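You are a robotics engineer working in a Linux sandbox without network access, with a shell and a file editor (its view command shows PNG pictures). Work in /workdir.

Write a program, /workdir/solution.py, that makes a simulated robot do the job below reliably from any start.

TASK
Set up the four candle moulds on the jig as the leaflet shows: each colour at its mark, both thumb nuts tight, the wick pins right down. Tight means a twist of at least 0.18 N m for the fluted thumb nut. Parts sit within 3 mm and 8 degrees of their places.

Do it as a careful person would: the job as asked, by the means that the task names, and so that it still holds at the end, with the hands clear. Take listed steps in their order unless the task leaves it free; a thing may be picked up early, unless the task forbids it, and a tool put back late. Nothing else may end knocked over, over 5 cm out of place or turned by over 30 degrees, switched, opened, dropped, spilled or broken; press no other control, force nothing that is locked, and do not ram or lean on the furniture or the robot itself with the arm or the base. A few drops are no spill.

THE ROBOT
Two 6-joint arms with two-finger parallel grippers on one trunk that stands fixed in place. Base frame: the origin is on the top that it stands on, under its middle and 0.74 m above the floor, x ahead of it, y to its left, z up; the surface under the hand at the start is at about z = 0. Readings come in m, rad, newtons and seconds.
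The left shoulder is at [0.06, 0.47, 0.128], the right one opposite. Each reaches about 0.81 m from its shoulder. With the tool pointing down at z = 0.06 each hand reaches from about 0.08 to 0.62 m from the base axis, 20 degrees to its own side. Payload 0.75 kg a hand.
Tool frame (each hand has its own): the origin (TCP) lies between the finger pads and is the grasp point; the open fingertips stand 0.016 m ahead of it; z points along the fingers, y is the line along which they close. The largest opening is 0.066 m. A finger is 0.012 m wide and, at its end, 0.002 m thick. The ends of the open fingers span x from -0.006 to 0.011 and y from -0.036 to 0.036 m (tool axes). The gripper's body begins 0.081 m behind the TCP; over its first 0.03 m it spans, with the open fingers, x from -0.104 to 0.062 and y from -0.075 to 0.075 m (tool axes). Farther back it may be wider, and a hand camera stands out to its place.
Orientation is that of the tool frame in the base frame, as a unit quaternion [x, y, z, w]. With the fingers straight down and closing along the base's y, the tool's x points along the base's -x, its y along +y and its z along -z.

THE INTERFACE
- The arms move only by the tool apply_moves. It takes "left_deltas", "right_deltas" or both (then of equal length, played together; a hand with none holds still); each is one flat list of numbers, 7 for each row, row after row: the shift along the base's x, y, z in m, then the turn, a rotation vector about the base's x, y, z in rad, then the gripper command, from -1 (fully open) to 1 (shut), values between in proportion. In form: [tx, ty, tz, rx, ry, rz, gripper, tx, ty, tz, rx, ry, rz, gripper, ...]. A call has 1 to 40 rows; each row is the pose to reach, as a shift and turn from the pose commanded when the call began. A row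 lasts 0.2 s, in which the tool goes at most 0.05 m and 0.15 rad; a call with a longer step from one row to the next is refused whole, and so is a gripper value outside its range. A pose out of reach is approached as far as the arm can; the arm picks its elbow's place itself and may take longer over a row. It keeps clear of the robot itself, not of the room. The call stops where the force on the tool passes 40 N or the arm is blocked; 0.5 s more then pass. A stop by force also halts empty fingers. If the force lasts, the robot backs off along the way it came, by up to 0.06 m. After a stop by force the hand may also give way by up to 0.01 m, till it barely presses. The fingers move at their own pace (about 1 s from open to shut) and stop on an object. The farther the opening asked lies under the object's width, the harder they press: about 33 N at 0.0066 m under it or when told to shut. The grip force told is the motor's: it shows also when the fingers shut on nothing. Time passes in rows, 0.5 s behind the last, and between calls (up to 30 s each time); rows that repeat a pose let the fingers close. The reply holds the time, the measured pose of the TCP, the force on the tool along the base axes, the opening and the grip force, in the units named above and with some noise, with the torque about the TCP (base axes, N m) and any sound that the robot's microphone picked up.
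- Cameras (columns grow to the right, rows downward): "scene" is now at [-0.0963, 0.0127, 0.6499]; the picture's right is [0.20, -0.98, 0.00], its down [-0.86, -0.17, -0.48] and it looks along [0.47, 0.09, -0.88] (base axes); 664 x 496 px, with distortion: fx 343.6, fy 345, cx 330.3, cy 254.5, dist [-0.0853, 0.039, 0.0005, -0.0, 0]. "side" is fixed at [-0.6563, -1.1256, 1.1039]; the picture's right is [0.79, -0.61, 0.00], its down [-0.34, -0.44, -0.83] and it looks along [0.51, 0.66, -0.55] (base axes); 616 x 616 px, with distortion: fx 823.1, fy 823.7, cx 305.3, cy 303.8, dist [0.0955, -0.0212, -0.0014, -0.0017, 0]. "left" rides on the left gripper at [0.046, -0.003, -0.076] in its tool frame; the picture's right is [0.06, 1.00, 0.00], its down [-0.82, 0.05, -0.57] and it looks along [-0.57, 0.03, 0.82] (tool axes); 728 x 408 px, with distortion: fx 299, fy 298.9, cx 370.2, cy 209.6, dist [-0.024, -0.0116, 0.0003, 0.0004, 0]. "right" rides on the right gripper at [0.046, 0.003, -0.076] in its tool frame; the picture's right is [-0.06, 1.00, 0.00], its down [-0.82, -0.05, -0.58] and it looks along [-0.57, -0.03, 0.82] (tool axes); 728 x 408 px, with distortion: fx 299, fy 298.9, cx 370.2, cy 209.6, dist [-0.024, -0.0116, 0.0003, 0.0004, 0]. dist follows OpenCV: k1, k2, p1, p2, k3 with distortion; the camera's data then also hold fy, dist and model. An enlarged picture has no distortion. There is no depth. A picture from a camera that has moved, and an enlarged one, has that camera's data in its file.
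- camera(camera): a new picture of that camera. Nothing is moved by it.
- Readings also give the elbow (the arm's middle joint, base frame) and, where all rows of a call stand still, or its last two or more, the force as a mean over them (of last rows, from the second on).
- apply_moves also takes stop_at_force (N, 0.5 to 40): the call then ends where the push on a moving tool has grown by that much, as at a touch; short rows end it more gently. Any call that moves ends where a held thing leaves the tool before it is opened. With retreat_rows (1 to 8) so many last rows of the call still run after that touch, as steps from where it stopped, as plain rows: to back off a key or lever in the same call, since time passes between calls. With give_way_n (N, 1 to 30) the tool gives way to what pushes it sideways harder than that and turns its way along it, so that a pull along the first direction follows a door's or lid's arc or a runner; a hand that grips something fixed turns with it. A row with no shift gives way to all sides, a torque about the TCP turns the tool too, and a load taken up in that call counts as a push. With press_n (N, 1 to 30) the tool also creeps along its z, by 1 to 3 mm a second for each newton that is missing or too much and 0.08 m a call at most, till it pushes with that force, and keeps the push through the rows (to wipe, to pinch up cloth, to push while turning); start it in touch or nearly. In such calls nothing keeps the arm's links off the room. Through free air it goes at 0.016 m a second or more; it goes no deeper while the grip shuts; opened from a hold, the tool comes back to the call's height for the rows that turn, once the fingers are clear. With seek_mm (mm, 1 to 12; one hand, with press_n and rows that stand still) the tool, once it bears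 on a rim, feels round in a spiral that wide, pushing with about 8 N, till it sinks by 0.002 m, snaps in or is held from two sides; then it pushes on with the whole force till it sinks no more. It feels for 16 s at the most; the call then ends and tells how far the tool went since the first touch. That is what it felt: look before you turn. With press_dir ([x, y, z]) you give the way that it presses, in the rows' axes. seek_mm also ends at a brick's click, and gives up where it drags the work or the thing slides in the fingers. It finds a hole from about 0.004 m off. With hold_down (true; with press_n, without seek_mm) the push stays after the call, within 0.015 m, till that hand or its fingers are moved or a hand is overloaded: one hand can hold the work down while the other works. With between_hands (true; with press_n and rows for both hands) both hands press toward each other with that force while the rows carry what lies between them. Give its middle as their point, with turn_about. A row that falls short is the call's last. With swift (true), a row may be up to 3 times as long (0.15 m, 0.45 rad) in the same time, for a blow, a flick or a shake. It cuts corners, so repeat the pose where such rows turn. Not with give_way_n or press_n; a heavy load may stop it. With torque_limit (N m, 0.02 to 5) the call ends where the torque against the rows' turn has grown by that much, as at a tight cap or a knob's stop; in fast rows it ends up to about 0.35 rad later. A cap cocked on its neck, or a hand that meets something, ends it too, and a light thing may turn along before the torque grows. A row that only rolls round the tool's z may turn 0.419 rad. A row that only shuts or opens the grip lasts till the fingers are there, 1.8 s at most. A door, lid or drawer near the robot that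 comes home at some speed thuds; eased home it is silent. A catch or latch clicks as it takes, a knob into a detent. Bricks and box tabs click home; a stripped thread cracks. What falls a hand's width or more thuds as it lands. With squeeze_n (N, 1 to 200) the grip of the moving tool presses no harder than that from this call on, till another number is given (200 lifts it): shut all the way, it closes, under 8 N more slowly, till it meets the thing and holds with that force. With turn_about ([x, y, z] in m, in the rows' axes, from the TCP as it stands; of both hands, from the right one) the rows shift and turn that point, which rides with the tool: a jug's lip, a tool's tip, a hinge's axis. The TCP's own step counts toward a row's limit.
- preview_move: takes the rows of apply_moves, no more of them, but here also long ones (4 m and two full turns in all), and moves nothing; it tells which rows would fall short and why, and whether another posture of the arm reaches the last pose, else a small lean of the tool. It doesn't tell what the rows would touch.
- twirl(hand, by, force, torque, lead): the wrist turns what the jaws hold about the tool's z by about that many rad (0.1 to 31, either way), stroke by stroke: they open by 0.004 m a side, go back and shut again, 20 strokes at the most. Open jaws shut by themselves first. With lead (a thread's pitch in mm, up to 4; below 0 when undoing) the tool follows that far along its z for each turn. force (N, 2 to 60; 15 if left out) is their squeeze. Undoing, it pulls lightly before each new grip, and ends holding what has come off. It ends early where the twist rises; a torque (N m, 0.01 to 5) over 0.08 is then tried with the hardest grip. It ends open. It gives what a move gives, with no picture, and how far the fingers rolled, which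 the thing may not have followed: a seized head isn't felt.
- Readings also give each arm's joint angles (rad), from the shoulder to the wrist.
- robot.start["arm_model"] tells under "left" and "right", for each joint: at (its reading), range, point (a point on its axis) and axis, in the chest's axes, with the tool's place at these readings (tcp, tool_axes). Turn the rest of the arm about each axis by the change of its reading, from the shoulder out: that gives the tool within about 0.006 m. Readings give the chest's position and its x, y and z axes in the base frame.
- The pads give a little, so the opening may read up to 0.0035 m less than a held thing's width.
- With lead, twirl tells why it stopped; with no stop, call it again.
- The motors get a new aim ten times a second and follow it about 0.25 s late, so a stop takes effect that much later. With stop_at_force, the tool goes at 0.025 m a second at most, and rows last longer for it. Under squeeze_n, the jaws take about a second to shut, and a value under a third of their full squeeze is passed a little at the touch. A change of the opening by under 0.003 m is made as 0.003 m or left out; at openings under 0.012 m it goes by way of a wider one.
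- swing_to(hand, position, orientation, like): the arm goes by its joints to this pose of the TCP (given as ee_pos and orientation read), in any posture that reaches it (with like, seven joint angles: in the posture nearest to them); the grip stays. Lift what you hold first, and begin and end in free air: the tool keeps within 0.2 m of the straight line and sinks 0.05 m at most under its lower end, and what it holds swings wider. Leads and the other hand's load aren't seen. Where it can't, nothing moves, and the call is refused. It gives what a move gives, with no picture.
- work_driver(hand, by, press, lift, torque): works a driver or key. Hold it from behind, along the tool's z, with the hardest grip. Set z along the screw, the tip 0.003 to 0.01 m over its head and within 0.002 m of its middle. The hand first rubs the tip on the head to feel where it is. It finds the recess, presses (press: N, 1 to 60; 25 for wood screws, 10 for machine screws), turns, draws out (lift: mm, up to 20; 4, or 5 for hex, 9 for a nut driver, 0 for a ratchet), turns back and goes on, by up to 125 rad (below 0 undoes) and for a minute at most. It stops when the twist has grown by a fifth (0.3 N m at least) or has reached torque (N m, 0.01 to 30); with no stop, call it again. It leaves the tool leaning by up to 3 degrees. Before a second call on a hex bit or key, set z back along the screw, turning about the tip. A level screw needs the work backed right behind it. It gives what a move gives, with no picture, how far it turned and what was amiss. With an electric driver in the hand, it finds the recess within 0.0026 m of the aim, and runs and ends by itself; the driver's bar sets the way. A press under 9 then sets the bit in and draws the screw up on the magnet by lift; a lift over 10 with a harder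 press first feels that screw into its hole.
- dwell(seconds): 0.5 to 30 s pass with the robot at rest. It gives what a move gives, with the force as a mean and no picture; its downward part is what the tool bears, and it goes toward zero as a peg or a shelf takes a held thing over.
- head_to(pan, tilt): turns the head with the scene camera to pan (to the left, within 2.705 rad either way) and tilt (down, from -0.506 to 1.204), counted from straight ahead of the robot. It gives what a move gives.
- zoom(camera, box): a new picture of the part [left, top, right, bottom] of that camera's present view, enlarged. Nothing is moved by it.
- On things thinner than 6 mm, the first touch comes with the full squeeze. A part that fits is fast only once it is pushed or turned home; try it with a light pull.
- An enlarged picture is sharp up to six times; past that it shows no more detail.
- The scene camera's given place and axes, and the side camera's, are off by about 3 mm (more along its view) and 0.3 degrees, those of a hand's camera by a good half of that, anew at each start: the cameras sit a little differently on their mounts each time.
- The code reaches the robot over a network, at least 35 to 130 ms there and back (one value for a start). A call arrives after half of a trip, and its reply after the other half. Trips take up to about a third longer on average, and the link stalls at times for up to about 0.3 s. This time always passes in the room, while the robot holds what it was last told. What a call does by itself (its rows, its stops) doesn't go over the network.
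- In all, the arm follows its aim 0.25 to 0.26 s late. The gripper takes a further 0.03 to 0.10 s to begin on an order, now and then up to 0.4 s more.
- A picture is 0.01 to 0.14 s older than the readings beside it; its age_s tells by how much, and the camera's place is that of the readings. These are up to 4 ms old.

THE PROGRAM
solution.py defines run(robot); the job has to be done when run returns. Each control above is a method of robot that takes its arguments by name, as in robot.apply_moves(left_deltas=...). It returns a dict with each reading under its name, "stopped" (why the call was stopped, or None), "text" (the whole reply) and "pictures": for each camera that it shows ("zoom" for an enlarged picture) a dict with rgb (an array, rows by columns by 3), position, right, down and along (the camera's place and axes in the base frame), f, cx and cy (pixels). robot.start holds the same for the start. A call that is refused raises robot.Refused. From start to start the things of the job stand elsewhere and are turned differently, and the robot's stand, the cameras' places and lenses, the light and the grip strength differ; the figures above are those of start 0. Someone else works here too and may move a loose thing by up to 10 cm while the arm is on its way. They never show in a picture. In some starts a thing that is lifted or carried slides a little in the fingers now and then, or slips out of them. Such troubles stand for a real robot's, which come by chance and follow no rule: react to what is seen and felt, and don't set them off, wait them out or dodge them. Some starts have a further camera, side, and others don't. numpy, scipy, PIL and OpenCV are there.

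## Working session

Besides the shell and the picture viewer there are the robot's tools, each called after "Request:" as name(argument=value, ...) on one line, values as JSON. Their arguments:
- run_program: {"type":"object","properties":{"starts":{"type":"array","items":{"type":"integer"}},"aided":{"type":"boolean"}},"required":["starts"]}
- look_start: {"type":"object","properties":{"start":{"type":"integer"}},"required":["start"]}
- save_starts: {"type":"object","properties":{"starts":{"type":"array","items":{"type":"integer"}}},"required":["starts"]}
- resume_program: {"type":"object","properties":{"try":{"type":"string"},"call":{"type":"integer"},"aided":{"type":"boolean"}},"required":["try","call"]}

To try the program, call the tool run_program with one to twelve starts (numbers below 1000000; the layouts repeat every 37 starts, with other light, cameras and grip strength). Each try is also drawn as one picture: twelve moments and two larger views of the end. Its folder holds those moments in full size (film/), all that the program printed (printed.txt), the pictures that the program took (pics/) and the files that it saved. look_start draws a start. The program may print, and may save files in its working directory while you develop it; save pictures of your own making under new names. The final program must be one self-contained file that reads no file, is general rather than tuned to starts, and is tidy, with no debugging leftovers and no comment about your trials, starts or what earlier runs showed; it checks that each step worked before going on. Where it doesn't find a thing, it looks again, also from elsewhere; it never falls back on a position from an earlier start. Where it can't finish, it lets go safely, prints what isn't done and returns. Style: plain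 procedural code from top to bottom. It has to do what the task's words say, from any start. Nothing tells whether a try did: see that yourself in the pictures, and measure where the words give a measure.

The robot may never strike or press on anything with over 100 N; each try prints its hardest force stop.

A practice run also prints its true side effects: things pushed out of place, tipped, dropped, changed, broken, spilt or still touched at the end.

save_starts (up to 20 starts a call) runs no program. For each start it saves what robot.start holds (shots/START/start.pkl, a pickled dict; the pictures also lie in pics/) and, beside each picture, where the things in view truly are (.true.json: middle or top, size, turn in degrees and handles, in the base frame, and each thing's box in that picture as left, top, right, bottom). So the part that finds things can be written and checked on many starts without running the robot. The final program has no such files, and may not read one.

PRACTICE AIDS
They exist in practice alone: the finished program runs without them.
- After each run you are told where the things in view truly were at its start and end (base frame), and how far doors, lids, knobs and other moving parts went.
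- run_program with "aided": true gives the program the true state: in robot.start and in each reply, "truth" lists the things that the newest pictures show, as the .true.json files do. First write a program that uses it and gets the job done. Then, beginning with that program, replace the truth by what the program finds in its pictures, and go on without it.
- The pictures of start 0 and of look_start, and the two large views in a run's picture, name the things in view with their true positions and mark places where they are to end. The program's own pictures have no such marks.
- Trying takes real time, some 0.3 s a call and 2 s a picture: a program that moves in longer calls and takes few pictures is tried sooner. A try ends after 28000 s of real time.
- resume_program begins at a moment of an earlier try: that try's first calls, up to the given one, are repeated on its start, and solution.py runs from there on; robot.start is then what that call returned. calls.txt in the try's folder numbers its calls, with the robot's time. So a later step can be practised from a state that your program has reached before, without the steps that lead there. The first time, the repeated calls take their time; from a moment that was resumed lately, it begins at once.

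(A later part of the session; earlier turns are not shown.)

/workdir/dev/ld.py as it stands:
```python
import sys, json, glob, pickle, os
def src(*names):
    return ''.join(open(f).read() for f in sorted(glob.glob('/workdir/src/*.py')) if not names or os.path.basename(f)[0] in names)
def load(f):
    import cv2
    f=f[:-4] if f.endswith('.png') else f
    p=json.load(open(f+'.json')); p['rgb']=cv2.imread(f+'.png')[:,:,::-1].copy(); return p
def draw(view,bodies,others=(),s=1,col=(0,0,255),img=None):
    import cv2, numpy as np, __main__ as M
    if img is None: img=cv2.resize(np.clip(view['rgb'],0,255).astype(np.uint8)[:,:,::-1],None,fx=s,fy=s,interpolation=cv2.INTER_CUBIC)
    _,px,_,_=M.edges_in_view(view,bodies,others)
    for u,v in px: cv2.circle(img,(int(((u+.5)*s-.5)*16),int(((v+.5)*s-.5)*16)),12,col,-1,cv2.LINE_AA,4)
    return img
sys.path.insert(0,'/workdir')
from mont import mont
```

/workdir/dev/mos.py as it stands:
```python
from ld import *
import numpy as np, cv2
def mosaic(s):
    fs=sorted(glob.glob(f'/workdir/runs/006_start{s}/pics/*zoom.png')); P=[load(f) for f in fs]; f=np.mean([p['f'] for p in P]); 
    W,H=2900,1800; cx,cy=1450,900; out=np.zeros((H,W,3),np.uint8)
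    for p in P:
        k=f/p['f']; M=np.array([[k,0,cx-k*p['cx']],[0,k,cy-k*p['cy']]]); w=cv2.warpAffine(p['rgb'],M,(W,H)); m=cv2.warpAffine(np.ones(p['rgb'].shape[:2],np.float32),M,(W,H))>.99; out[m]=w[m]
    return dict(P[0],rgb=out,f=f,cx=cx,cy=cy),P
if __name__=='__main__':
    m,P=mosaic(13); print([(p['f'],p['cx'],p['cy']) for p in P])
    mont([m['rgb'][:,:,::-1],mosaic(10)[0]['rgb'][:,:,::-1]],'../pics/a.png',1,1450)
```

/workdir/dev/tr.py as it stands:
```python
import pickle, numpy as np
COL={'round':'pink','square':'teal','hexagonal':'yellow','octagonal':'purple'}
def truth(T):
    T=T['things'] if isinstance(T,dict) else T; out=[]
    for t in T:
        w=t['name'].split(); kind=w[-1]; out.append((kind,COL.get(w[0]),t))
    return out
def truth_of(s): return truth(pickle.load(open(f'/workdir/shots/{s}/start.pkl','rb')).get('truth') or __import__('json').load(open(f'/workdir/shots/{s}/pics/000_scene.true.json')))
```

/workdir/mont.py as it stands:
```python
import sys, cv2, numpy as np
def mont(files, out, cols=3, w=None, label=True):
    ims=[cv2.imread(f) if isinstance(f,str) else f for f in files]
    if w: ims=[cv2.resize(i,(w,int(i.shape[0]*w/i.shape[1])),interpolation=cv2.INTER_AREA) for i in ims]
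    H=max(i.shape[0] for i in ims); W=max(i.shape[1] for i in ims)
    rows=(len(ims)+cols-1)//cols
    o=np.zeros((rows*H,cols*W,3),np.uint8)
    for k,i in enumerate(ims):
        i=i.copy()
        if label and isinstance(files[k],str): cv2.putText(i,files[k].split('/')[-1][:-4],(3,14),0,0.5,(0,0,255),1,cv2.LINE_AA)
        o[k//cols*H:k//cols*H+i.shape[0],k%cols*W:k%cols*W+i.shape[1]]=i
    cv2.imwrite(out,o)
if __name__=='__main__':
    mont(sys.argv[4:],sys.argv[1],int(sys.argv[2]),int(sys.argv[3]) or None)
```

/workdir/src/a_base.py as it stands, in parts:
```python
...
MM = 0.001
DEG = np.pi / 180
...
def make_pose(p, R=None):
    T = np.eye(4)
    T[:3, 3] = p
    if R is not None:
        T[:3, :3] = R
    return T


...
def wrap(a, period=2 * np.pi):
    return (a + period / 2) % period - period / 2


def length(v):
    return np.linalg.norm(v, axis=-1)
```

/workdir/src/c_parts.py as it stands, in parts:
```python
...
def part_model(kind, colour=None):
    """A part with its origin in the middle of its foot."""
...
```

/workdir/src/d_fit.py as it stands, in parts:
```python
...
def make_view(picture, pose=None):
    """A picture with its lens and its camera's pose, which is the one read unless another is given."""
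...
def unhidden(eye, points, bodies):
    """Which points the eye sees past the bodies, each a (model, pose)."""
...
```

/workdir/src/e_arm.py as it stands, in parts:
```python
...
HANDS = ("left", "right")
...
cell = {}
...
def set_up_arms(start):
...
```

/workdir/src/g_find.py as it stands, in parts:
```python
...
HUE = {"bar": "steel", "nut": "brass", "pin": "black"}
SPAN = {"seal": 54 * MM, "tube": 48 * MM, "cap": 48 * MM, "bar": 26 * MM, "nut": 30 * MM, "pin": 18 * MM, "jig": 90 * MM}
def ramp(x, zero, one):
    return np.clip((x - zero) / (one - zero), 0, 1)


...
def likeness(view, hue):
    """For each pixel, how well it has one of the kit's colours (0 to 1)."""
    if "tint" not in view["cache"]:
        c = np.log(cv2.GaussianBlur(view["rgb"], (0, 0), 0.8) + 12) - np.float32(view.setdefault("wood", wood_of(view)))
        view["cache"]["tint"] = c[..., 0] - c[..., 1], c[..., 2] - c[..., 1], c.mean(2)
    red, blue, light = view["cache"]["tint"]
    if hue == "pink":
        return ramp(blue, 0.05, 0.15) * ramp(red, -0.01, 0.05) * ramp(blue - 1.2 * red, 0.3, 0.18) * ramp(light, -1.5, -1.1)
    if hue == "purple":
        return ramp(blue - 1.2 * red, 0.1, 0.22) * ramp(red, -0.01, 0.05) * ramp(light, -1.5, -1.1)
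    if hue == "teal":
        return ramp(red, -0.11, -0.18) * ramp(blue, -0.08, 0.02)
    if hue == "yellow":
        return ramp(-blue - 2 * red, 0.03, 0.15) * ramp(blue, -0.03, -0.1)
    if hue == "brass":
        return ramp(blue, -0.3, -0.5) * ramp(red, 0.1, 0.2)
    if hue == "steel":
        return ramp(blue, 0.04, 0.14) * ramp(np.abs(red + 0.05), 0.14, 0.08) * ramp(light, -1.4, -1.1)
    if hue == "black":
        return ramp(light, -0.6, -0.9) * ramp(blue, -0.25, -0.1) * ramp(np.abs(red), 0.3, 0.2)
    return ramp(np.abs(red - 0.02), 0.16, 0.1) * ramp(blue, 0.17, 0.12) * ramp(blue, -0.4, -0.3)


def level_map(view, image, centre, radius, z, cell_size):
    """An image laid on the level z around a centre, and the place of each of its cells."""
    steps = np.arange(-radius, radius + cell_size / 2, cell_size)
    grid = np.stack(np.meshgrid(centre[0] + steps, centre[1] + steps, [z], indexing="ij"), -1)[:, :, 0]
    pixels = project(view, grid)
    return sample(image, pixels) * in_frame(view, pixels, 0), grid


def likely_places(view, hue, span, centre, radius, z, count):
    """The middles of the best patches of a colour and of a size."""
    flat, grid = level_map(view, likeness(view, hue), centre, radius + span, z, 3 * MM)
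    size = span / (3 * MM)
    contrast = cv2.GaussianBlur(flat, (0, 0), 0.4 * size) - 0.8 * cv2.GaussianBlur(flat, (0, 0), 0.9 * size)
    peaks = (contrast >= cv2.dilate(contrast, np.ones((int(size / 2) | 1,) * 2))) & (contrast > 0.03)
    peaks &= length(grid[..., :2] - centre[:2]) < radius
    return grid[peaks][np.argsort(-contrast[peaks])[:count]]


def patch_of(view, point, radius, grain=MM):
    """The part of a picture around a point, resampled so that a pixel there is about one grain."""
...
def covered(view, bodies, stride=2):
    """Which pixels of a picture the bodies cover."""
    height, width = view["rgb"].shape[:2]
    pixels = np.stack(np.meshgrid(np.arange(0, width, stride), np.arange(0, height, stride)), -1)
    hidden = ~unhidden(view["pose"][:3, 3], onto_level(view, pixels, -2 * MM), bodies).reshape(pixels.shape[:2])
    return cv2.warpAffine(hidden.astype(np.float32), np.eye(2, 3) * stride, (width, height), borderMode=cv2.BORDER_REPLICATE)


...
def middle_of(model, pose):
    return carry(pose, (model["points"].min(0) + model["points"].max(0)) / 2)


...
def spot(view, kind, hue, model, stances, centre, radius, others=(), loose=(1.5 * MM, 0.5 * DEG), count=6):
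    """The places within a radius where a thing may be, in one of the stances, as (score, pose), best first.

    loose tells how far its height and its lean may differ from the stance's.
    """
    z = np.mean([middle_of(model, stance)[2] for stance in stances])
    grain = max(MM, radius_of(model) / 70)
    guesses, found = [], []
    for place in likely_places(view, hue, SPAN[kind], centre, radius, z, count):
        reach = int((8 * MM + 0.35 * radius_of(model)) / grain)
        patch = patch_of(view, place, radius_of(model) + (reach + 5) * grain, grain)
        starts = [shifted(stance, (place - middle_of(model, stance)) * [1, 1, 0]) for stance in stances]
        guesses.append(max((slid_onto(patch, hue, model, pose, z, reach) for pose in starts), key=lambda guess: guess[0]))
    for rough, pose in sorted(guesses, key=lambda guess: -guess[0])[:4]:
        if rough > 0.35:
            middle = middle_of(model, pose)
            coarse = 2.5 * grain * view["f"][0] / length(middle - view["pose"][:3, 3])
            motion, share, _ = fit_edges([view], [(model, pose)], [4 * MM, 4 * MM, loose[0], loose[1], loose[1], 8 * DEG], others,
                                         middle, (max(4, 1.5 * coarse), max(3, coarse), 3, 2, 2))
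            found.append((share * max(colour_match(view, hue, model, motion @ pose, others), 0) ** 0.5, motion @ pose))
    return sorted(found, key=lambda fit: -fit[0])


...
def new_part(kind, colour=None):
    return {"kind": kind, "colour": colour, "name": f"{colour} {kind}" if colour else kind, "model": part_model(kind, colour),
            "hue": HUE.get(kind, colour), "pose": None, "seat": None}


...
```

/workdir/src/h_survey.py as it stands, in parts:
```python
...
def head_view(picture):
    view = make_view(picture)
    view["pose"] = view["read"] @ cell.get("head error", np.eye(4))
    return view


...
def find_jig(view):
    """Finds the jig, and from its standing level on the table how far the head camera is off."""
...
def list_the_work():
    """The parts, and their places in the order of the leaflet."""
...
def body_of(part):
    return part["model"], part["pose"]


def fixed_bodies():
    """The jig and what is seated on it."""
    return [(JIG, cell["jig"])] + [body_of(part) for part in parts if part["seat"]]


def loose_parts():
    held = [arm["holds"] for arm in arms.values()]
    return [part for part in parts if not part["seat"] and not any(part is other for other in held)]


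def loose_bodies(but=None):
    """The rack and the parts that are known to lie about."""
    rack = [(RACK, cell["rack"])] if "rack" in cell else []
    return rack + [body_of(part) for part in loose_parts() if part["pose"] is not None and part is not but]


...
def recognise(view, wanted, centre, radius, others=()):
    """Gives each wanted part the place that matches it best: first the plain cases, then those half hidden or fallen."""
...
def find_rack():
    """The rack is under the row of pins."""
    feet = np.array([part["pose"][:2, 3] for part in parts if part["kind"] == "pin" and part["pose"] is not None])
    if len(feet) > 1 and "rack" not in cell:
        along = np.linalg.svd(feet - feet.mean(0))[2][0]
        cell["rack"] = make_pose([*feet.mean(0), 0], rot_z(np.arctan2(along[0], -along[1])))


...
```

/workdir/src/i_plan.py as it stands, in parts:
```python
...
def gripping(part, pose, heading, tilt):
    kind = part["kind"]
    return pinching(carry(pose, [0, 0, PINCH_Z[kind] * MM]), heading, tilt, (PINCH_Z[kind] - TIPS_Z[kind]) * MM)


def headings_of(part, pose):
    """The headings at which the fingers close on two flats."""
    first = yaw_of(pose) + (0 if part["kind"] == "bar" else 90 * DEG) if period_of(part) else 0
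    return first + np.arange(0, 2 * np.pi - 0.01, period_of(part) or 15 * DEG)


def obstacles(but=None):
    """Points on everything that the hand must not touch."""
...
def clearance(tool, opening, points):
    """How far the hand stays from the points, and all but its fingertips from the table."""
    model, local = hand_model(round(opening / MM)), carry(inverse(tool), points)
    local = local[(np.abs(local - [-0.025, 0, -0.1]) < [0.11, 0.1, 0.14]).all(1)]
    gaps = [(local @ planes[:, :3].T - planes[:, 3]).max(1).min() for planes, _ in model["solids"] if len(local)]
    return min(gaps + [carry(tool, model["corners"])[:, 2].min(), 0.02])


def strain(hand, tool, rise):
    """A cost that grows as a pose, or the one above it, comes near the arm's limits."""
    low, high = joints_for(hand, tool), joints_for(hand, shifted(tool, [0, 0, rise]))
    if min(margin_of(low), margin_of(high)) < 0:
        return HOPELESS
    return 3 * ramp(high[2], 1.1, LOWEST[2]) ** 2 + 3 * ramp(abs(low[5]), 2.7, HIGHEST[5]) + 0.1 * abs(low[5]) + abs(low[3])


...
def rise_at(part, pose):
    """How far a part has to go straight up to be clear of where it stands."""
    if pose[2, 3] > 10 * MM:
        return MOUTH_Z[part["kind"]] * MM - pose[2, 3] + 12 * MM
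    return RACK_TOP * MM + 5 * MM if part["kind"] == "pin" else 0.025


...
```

View /workdir/pics/a.png

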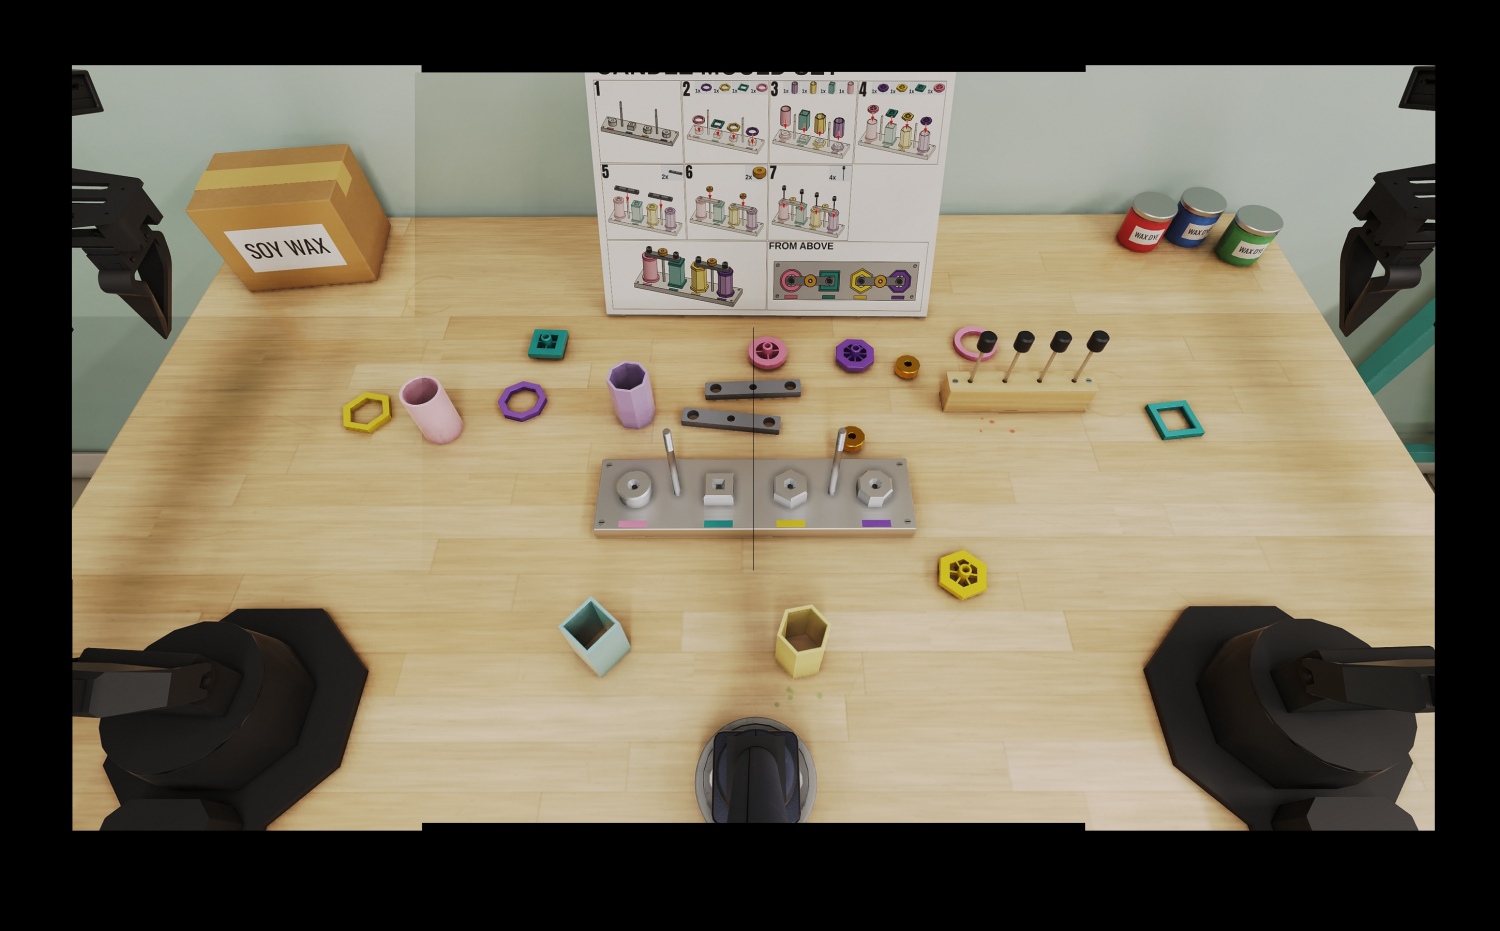

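View /workdir/pics/b.png

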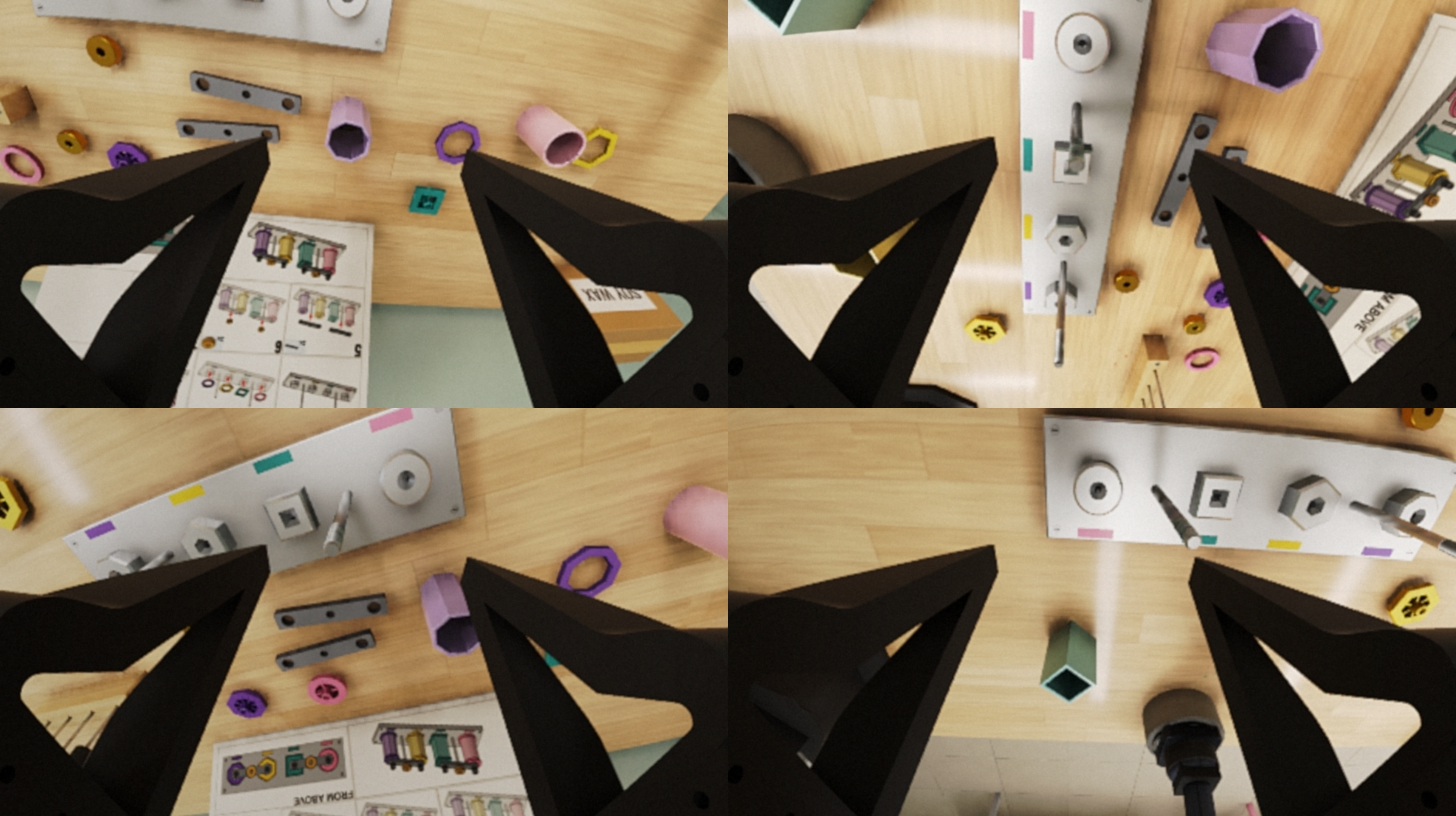

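```bash
cd /workdir/dev; python3 - <<'E'
import re
f='../src/g_find.py'; s=open(f).read()
s=s.replace('''def likely_places(view, hue, span, centre, radius, z, count):
    """The middles of the best patches of a colour and of a size."""
    flat, grid = level_map(view, likeness(view, hue), centre, radius + span, z, 3 * MM)
''','''def likely_places(view, hue, span, centre, radius, z, count, others):
    """The middles of the best patches of a colour and of a size, leaving out those that the other bodies make."""
    flat, grid = level_map(view, likeness(view, hue), centre, radius + span, z, 3 * MM)
    eye = view["pose"][:3, 3]
    behind = eye + (grid[flat > 0.1] - eye) * (eye[2] + 2 * MM) / (eye[2] - z)
    flat[flat > 0.1] *= unhidden(eye, behind, others)
''')
s=s.replace("likely_places(view, hue, SPAN[kind], centre, radius, z, count):","likely_places(view, hue, SPAN[kind], centre, radius, z, count, others):")
s=s.replace('''    for rough, pose in sorted(guesses, key=lambda guess: -guess[0])[:4]:
        if rough > 0.35:
            middle = middle_of(model, pose)
''','''    for rough, pose in sorted(guesses, key=lambda guess: -guess[0]):
        middle = middle_of(model, pose)
        if rough > 0.35 and len(found) < 5 and all(length(middle_of(model, other) - middle) > 4 * MM for _, other in found):
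''')
open(f,'w').write(s)
E
cat > s1.py <<'E'
from mos import *
from tr import *
import time
exec(src('a','b','c','d','e','f','g','h','i'))
np.set_printoptions(precision=2,suppress=True,linewidth=200)
def prep(s):
    cell.clear(); parts.clear(); places.clear(); set_up_arms(pickle.load(open(f'../shots/{s}/start.pkl','rb')))
    m,_=mosaic(s); v=make_view(m)
    k=1030/v['f'][0]; v=dict(v,rgb=cv2.resize(v['rgb'],None,fx=k,fy=k,interpolation=cv2.INTER_AREA),f=v['f']*k,centre=(v['centre']+.5)*k-.5); cell['plain']=dict(v)
    assert find_jig(v); list_the_work(); recognise(v,loose_parts(),cell['jig'][:3,3],TABLE_REACH); find_rack(); return v
if __name__=='__main__':
  for s in map(int,sys.argv[1:]):
    t0=time.time(); v=prep(s); T=truth_of(s); bad=[]
    for p in parts:
        C=[t for k,c,t in T if k==p['kind'] and (c==p['colour'])]
        if C and p['pose'] is not None:
            d=min(length((middle_of(*body_of(p))-t['centre'])[:2]) for t in C)*1000
            if d>4: bad.append((p['name'],round(d)))
    print(s,'%.0fs'%(time.time()-t0),'missing',[p['name'] for p in parts if p['pose'] is None],bad,flush=True)
    cv2.imwrite(f'../pics/s{s}.png',draw(v,loose_bodies()+fixed_bodies()))
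    pickle.dump((dict(cell,plain=None),parts,places),open(f'/tmp/sv{s}.pkl','wb'))
E
(python3 s1.py 1 2 3 4 5 7 & python3 s1.py 8 9 10 13 15 17; wait)
```

```text
8 15s missing [] []
1 22s missing [] [('pink seal', 5), ('teal seal', 5), ('yellow seal', 6), ('purple seal', 6), ('pink tube', 5), ('teal tube', 7), ('yellow tube', 6), ('purple tube', 6), ('pink cap', 6), ('teal cap', 5), ('yellow cap', 6), ('purple cap', 6), ('pin', 6), ('pin', 6), ('pin', 6), ('pin', 6)]
9 16s missing [] [('pink seal', 4), ('teal seal', 5), ('yellow seal', 5), ('purple seal', 5), ('pink tube', 5), ('teal tube', 5), ('yellow tube', 6), ('purple tube', 5), ('pink cap', 5), ('teal cap', 5), ('yellow cap', 5), ('purple cap', 5), ('pin', 6), ('pin', 6), ('pin', 6), ('pin', 6)]
2 18s missing [] [('pin', 4), ('pin', 4)]
10 17s missing [] [('teal seal', 6), ('yellow seal', 6), ('purple seal', 4), ('pink tube', 5), ('teal tube', 6), ('yellow tube', 5), ('purple tube', 5), ('pink cap', 5), ('teal cap', 5), ('yellow cap', 5), ('purple cap', 4)]
3 16s missing [] [('yellow seal', 6), ('purple seal', 5), ('pink tube', 4), ('teal tube', 5), ('yellow tube', 4), ('purple tube', 4), ('pink cap', 5), ('teal cap', 5), ('yellow cap', 4), ('purple cap', 4), ('pin', 5), ('pin', 5), ('pin', 5), ('pin', 5)]
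13 19s missing [] [('teal tube', 8)]
4 22s missing [] []
15 20s missing [] [('pink seal', 7), ('teal seal', 7), ('yellow seal', 7), ('purple seal', 7), ('pink tube', 7), ('teal tube', 8), ('yellow tube', 8), ('purple tube', 7), ('pink cap', 7), ('teal cap', 7), ('yellow cap', 7), ('purple cap', 8), ('pin', 9), ('pin', 9), ('pin', 9), ('pin', 9)]
5 18s missing [] [('pink seal', 8), ('teal seal', 8), ('yellow seal', 7), ('purple seal', 8), ('pink tube', 7), ('teal tube', 7), ('yellow tube', 6), ('purple tube', 7), ('pink cap', 7), ('teal cap', 7), ('yellow cap', 8), ('purple cap', 8), ('pin', 7), ('pin', 7), ('pin', 7), ('pin', 7)]
17 22s missing ['teal seal', 'teal cap'] [('pink seal', 5), ('yellow seal', 5), ('purple seal', 4), ('pink tube', 5), ('teal tube', 6), ('yellow tube', 6), ('purple tube', 5), ('yellow cap', 5), ('purple cap', 6), ('pin', 5), ('pin', 5), ('pin', 5), ('pin', 5)]
7 17s missing [] []
```

```bash
cd /workdir/dev; python3 -c "
from ld import *
import cv2
mont([cv2.imread('../pics/s17.png')[250:1000,300:1700],cv2.imread('../pics/s13.png')[250:1000,300:1700]],'../pics/a.png',1)"
```

```text
(no output)
```

View /workdir/pics/a.png

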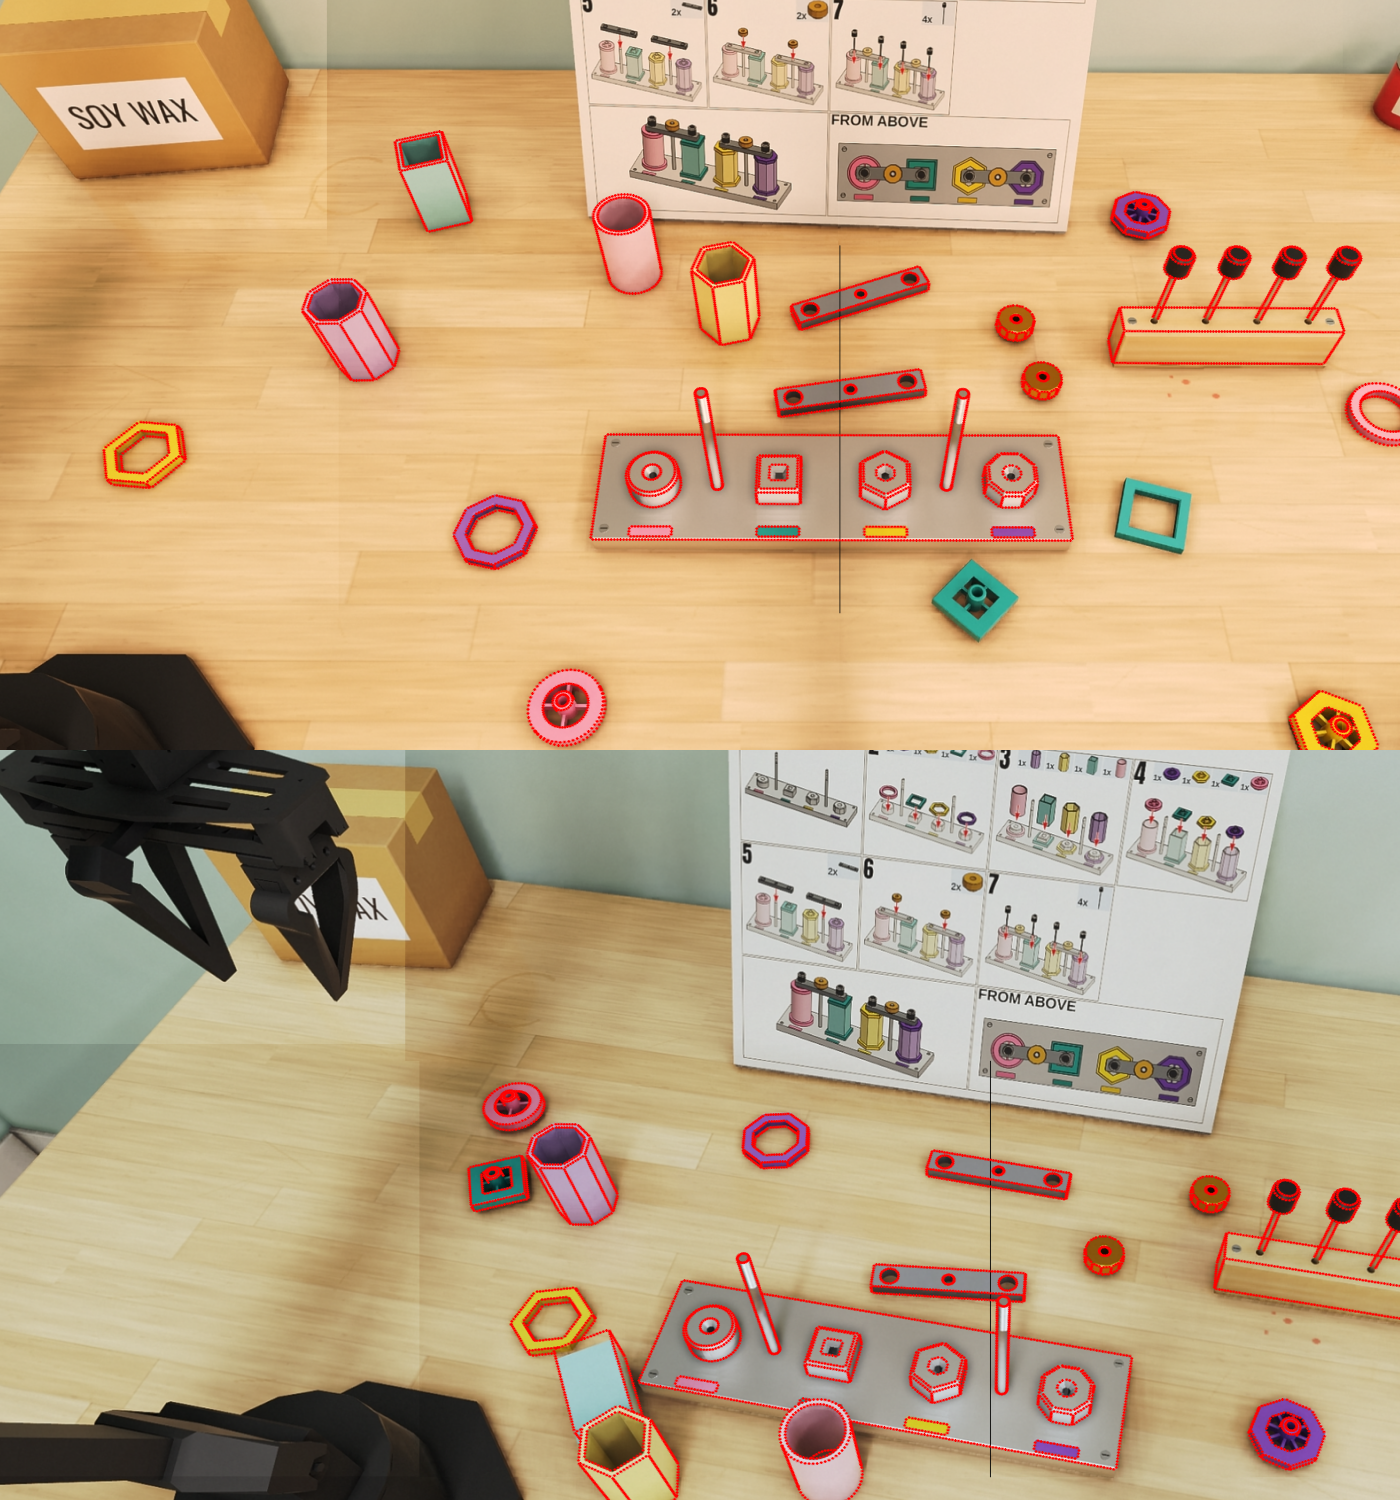

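```bash
cd /workdir/dev; cat > s2.py <<'E'
from mos import *
from tr import *
exec(src('a','b','c','d','e','f','g','h','i'))
np.set_printoptions(precision=2,suppress=True,linewidth=200)
R={}
for s in (1,2,3,4,5,7,8,9,10,13,15,17):
    c,P,_=pickle.load(open(f'/tmp/sv{s}.pkl','rb'))
    m,_=mosaic(s); v=make_view(m); v['pose']=v['read']@c['head error']; likeness(v,'teal'); t=v['cache']['tint']
    for p in P:
        if p['pose'] is None:
            tt=[t_ for k,cc,t_ in truth_of(s) if k==p['kind'] and cc==p['colour']][0]; p['pose']=make_pose([tt['centre'][0]+.003,tt['centre'][1]+.003,0])
        pa=patch_of(v,middle_of(*body_of(p)),0.05); ins=cv2.erode(covered(pa,[body_of(p)]),np.ones((3,3)))>.9; l=likeness(pa,p['hue']); t=pa['cache']['tint']
        R.setdefault((p['hue'],p['kind']=='tube'),[]).append((s,np.array([np.median(x[ins]) for x in t]),l[ins].mean()))
for k,v in R.items():
    a=np.array([x[1] for x in v]); l=np.array([x[2] for x in v]); print(k,a.min(0),a.max(0),'worst',[(v[i][0],v[i][1],round(l[i],2)) for i in np.argsort(l)[:2]])
E
python3 s2.py
```

```text
('pink', False) [ 0.09  0.29 -0.5 ] [0.49 0.44 0.13] worst [(4, array([ 0.18,  0.32, -0.5 ], dtype=float32), np.float32(0.62)), (1, array([ 0.2 ,  0.37, -0.24], dtype=float32), np.float32(0.79))]
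('teal', False) [-1.3   0.11 -1.11] [-0.9   0.25 -0.23] worst [(10, array([-1.15,  0.2 , -0.62], dtype=float32), np.float32(0.79)), (17, array([-1.14,  0.17, -0.51], dtype=float32), np.float32(0.83))]
('yellow', False) [-0.04 -1.25 -0.42] [ 0.02 -0.86 -0.22] worst [(3, array([ 0.02, -1.02, -0.33], dtype=float32), np.float32(0.86)), (5, array([-0.01, -1.16, -0.37], dtype=float32), np.float32(0.94))]
('purple', False) [ 0.26  0.76 -0.49] [ 0.45  1.05 -0.16] worst [(1, array([ 0.45,  1.03, -0.45], dtype=float32), np.float32(0.94)), (4, array([ 0.43,  1.  , -0.32], dtype=float32), np.float32(0.94))]
('pink', True) [ 0.05  0.22 -0.2 ] [0.21 0.3  0.06] worst [(5, array([0.06, 0.23, 0.04], dtype=float32), np.float32(0.65)), (13, array([0.06, 0.25, 0.04], dtype=float32), np.float32(0.7))]
('teal', True) [-0.31  0.15 -0.15] [-0.17  0.23  0.03] worst [(13, array([-0.25,  0.23,  0.03], dtype=float32), np.float32(0.62)), (1, array([-0.17,  0.19, -0.01], dtype=float32), np.float32(0.78))]
('yellow', True) [-0.02 -0.3  -0.26] [ 0.04 -0.11 -0.  ] worst [(4, array([-0.02, -0.11, -0.  ], dtype=float32), np.float32(0.46)), (1, array([ 0.03, -0.27, -0.2 ], dtype=float32), np.float32(0.58))]
('purple', True) [ 0.06  0.31 -0.21] [ 0.14  0.4  -0.03] worst [(9, array([ 0.14,  0.35, -0.21], dtype=float32), np.float32(0.53)), (15, array([ 0.09,  0.31, -0.09], dtype=float32), np.float32(0.74))]
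('steel', False) [-0.08  0.19 -0.41] [-0.05  0.27 -0.15] worst [(7, array([-0.05,  0.22, -0.35], dtype=float32), np.float32(0.81)), (5, array([-0.06,  0.21, -0.4 ], dtype=float32), np.float32(0.82))]
('brass', False) [ 0.22 -1.17 -1.  ] [ 0.37 -0.87 -0.8 ] worst [(1, array([ 0.36, -0.87, -1.  ], dtype=float32), np.float32(0.73)), (8, array([ 0.33, -1.1 , -0.85], dtype=float32), np.float32(0.91))]
('black', False) [-0.04  0.1  -1.49] [ 0.03  0.19 -1.27] worst [(3, array([-0.01,  0.14, -1.27], dtype=float32), np.float32(0.94)), (3, array([ 0.02,  0.14, -1.28], dtype=float32), np.float32(0.94))]
```

```bash
cd /workdir/dev; python3 - <<'E'
f='../src/g_find.py'; s=open(f).read()
s=s.replace('''    if hue == "yellow":
''','''    if hue == "deep teal":
        return ramp(red, -0.25, -0.45) * ramp(blue, -0.15, 0.0)
    if hue == "yellow":
''')
s=s.replace('''    return {"kind": kind, "colour": colour, "name": f"{colour} {kind}" if colour else kind, "model": part_model(kind, colour),
            "hue": HUE.get(kind, colour), "pose": None, "seat": None}
''','''    return {"kind": kind, "colour": colour, "name": f"{colour} {kind}" if colour else kind, "model": part_model(kind, colour),
            "hue": "deep teal" if colour == "teal" and kind != "tube" else HUE.get(kind, colour), "pose": None, "seat": None}
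''')
open(f,'w').write(s)
E
python3 s1.py 17 | cut -c1-80
cat > p2.py <<'E'
from mos import *
exec(src('a','b','c','d','e','f','g','h','i'))
np.set_printoptions(precision=2,suppress=True,linewidth=200)
def prep(s):
    c,P,Q=pickle.load(open(f'/tmp/sv{s}.pkl','rb')); cell.clear(); cell.update(c); parts[:]=P; places[:]=Q; set_up_arms(pickle.load(open(f'../shots/{s}/start.pkl','rb')))
def seat_until(name):
    for place in places:
        if place['name']==name: return place
        p=[p for p in loose_parts() if (p['kind'],p['colour'])==(place['kind'],place['colour'])][0]; p['pose']=place['pose']; p['seat']=place; place['part']=p
if __name__=='__main__':
  for s in (1,2,3,9,13):
    prep(s); pl=seat_until('left bar'); print(s,cell['jig'][:2,3])
    for pl in [q for q in places if q['kind']=='bar']:
      p=[p for p in loose_parts() if p['kind']=='bar'][0]; pts=obstacles(but=p)
      for h in HANDS:
        for t in (0,16,-16):
          print(pl['name'],h,t,[(round(wrap(hd)/DEG),round(strain(h,gripping(p,pl['pose'],hd,t*DEG),rise_at(p,pl['pose'])),1),round(clearance(gripping(p,pl['pose'],hd,t*DEG),.032,pts)*1000,1)) for hd in headings_of(p,pl['pose'])],'take',[(round(wrap(hd)/DEG),round(strain(h,gripping(p,p['pose'],hd,t*DEG),.025),1),round(clearance(gripping(p,p['pose'],hd,t*DEG),.032,pts)*1000,1)) for hd in headings_of(p,p['pose'])])
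      p['pose']=pl['pose']; p['seat']=pl; pl['part']=p
E
python3 p2.py | sed 's/np.float64//g' | head -42
```

```text
17 9s missing [] [('pink seal', 5), ('teal seal', 6), ('yellow seal', 5), ('purp
1 [ 0.29 -0.  ]
left bar left 0 [(90, (0.3), (12.7)), (-90, (0.1), (12.7))] take [(92, 1000.0, (13.9)), (-88, 1000.0, (13.6))]
left bar left 16 [(90, (0.4), (12.6)), (-90, (0.3), (12.6))] take [(92, 1000.0, (16.4)), (-88, (0.7), (12.1))]
left bar left -16 [(90, (0.4), (12.6)), (-90, (0.2), (12.6))] take [(92, (0.8), (12.5)), (-88, 1000.0, (16.4))]
left bar right 0 [(90, 1000.0, (12.7)), (-90, 1000.0, (12.7))] take [(92, 1000.0, (13.9)), (-88, 1000.0, (13.6))]
left bar right 16 [(90, (1.6), (12.6)), (-90, 1000.0, (12.6))] take [(92, (0.7), (16.4)), (-88, 1000.0, (12.1))]
left bar right -16 [(90, 1000.0, (12.6)), (-90, (1.6), (12.6))] take [(92, 1000.0, (12.5)), (-88, (0.8), (16.4))]
right bar left 0 [(90, 1000.0, (12.7)), (-90, 1000.0, (12.7))] take [(83, (0.6), (6.5)), (-97, (0.5), (6.5))]
right bar left 16 [(90, 1000.0, (12.6)), (-90, (2.5), (12.6))] take [(83, 1000.0, (6.5)), (-97, (0.3), (7.7))]
right bar left -16 [(90, (2.4), (12.6)), (-90, 1000.0, (12.6))] take [(83, (0.5), (8.5)), (-97, 1000.0, (4.1))]
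right bar right 0 [(90, (0.1), (12.7)), (-90, (0.3), (12.7))] take [(83, 1000.0, (6.5)), (-97, 1000.0, (6.5))]
right bar right 16 [(90, (0.3), (12.6)), (-90, (0.4), (12.6))] take [(83, (0.3), (6.5)), (-97, 1000.0, (7.7))]
right bar right -16 [(90, (0.2), (12.6)), (-90, (0.4), (12.6))] take [(83, 1000.0, (8.5)), (-97, (0.4), (4.1))]
2 [ 0.29 -0.1 ]
left bar left 0 [(90, (1.6), (12.7)), (-90, (1.7), (12.7))] take [(85, 1000.0, (16.0)), (-95, 1000.0, 20.0)]
left bar left 16 [(90, 1000.0, (12.6)), (-90, (0.2), (12.6))] take [(85, 1000.0, 20.0), (-95, 1000.0, (13.1))]
left bar left -16 [(90, (0.4), (12.6)), (-90, 1000.0, (12.6))] take [(85, 1000.0, (12.3)), (-95, 1000.0, 20.0)]
left bar right 0 [(90, (0.2), (12.7)), (-90, (0.4), (12.7))] take [(85, (1.9), (16.0)), (-95, (1.8), 20.0)]
left bar right 16 [(90, (0.2), (12.6)), (-90, 1000.0, (12.6))] take [(85, (0.3), 20.0), (-95, 1000.0, (13.1))]
left bar right -16 [(90, 1000.0, (12.6)), (-90, (0.4), (12.6))] take [(85, 1000.0, (12.3)), (-95, (0.5), 20.0)]
right bar left 0 [(90, 1000.0, (12.7)), (-90, 1000.0, (12.7))] take [(98, 1000.0, (-2.9)), (-82, 1000.0, (-3.4))]
right bar left 16 [(90, 1000.0, (12.6)), (-90, 1000.0, (12.6))] take [(98, 1000.0, (-6.5)), (-82, 1000.0, (-8.9))]
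right bar left -16 [(90, 1000.0, (12.6)), (-90, 1000.0, (12.6))] take [(98, 1000.0, (-10.3)), (-82, 1000.0, (-6.5))]
right bar right 0 [(90, (0.1), (12.7)), (-90, (0.2), (12.7))] take [(98, (0.1), (-2.9)), (-82, (0.2), (-3.4))]
right bar right 16 [(90, (0.3), (12.6)), (-90, (0.4), (12.6))] take [(98, (0.4), (-6.5)), (-82, (0.4), (-8.9))]
right bar right -16 [(90, (0.2), (12.6)), (-90, (0.5), (12.6))] take [(98, (0.3), (-10.3)), (-82, (0.5), (-6.5))]
3 [ 0.24 -0.05]
left bar left 0 [(90, (0.7), (12.7)), (-90, (0.0), (12.7))] take [(106, 1000.0, (0.1)), (-74, 1000.0, (4.5))]
left bar left 16 [(90, (1.8), (12.6)), (-90, (0.2), (12.6))] take [(106, 1000.0, (8.6)), (-74, 1000.0, (-9.0))]
left bar left -16 [(90, (0.4), (12.6)), (-90, (0.8), (12.6))] take [(106, 1000.0, (-10.5)), (-74, 1000.0, (8.6))]
left bar right 0 [(90, (1.4), (12.7)), (-90, (2.4), (12.7))] take [(106, (0.1), (0.1)), (-74, (0.2), (4.5))]
left bar right 16 [(90, (0.2), (12.6)), (-90, 1000.0, (12.6))] take [(106, (0.4), (8.6)), (-74, (0.5), (-9.0))]
left bar right -16 [(90, 1000.0, (12.6)), (-90, (0.5), (12.6))] take [(106, (0.3), (-10.5)), (-74, (0.5), (8.6))]
right bar left 0 [(90, 1000.0, (12.7)), (-90, 1000.0, (12.7))] take [(76, (0.2), 20.0), (-104, (0.1), 20.0)]
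right bar left 16 [(90, 1000.0, (12.6)), (-90, 1000.0, (12.6))] take [(76, (1.4), 20.0), (-104, (0.4), 20.0)]
right bar left -16 [(90, 1000.0, (12.6)), (-90, 1000.0, (12.6))] take [(76, (0.5), 20.0), (-104, (1.4), 20.0)]
right bar right 0 [(90, (0.0), (12.7)), (-90, (0.3), (12.7))] take [(76, 1000.0, 20.0), (-104, 1000.0, 20.0)]
right bar right 16 [(90, (0.3), (12.6)), (-90, (0.7), (12.6))] take [(76, (0.4), 20.0), (-104, 1000.0, 20.0)]
right bar right -16 [(90, (0.2), (12.6)), (-90, (0.4), (12.6))] take [(76, 1000.0, 20.0), (-104, (1.2), 20.0)]
9 [ 0.29 -0.1 ]
left bar left 0 [(90, (1.9), (12.7)), (-90, (1.9), (12.7))] take [(83, 1000.0, (5.3)), (-97, 1000.0, (5.3))]
left bar left 16 [(90, 1000.0, (12.6)), (-90, (0.2), (12.6))] take [(83, 1000.0, (5.3)), (-97, 1000.0, (5.3))]
```

```bash
cd /workdir/dev; python3 -c "
from ld import *
import cv2
mont([cv2.imread(f'../pics/s{s}.png')[350:850,700:1500] for s in (2,3,9,5,8,15)],'../pics/a.png',2,700)"
```

```text
(no output)
```

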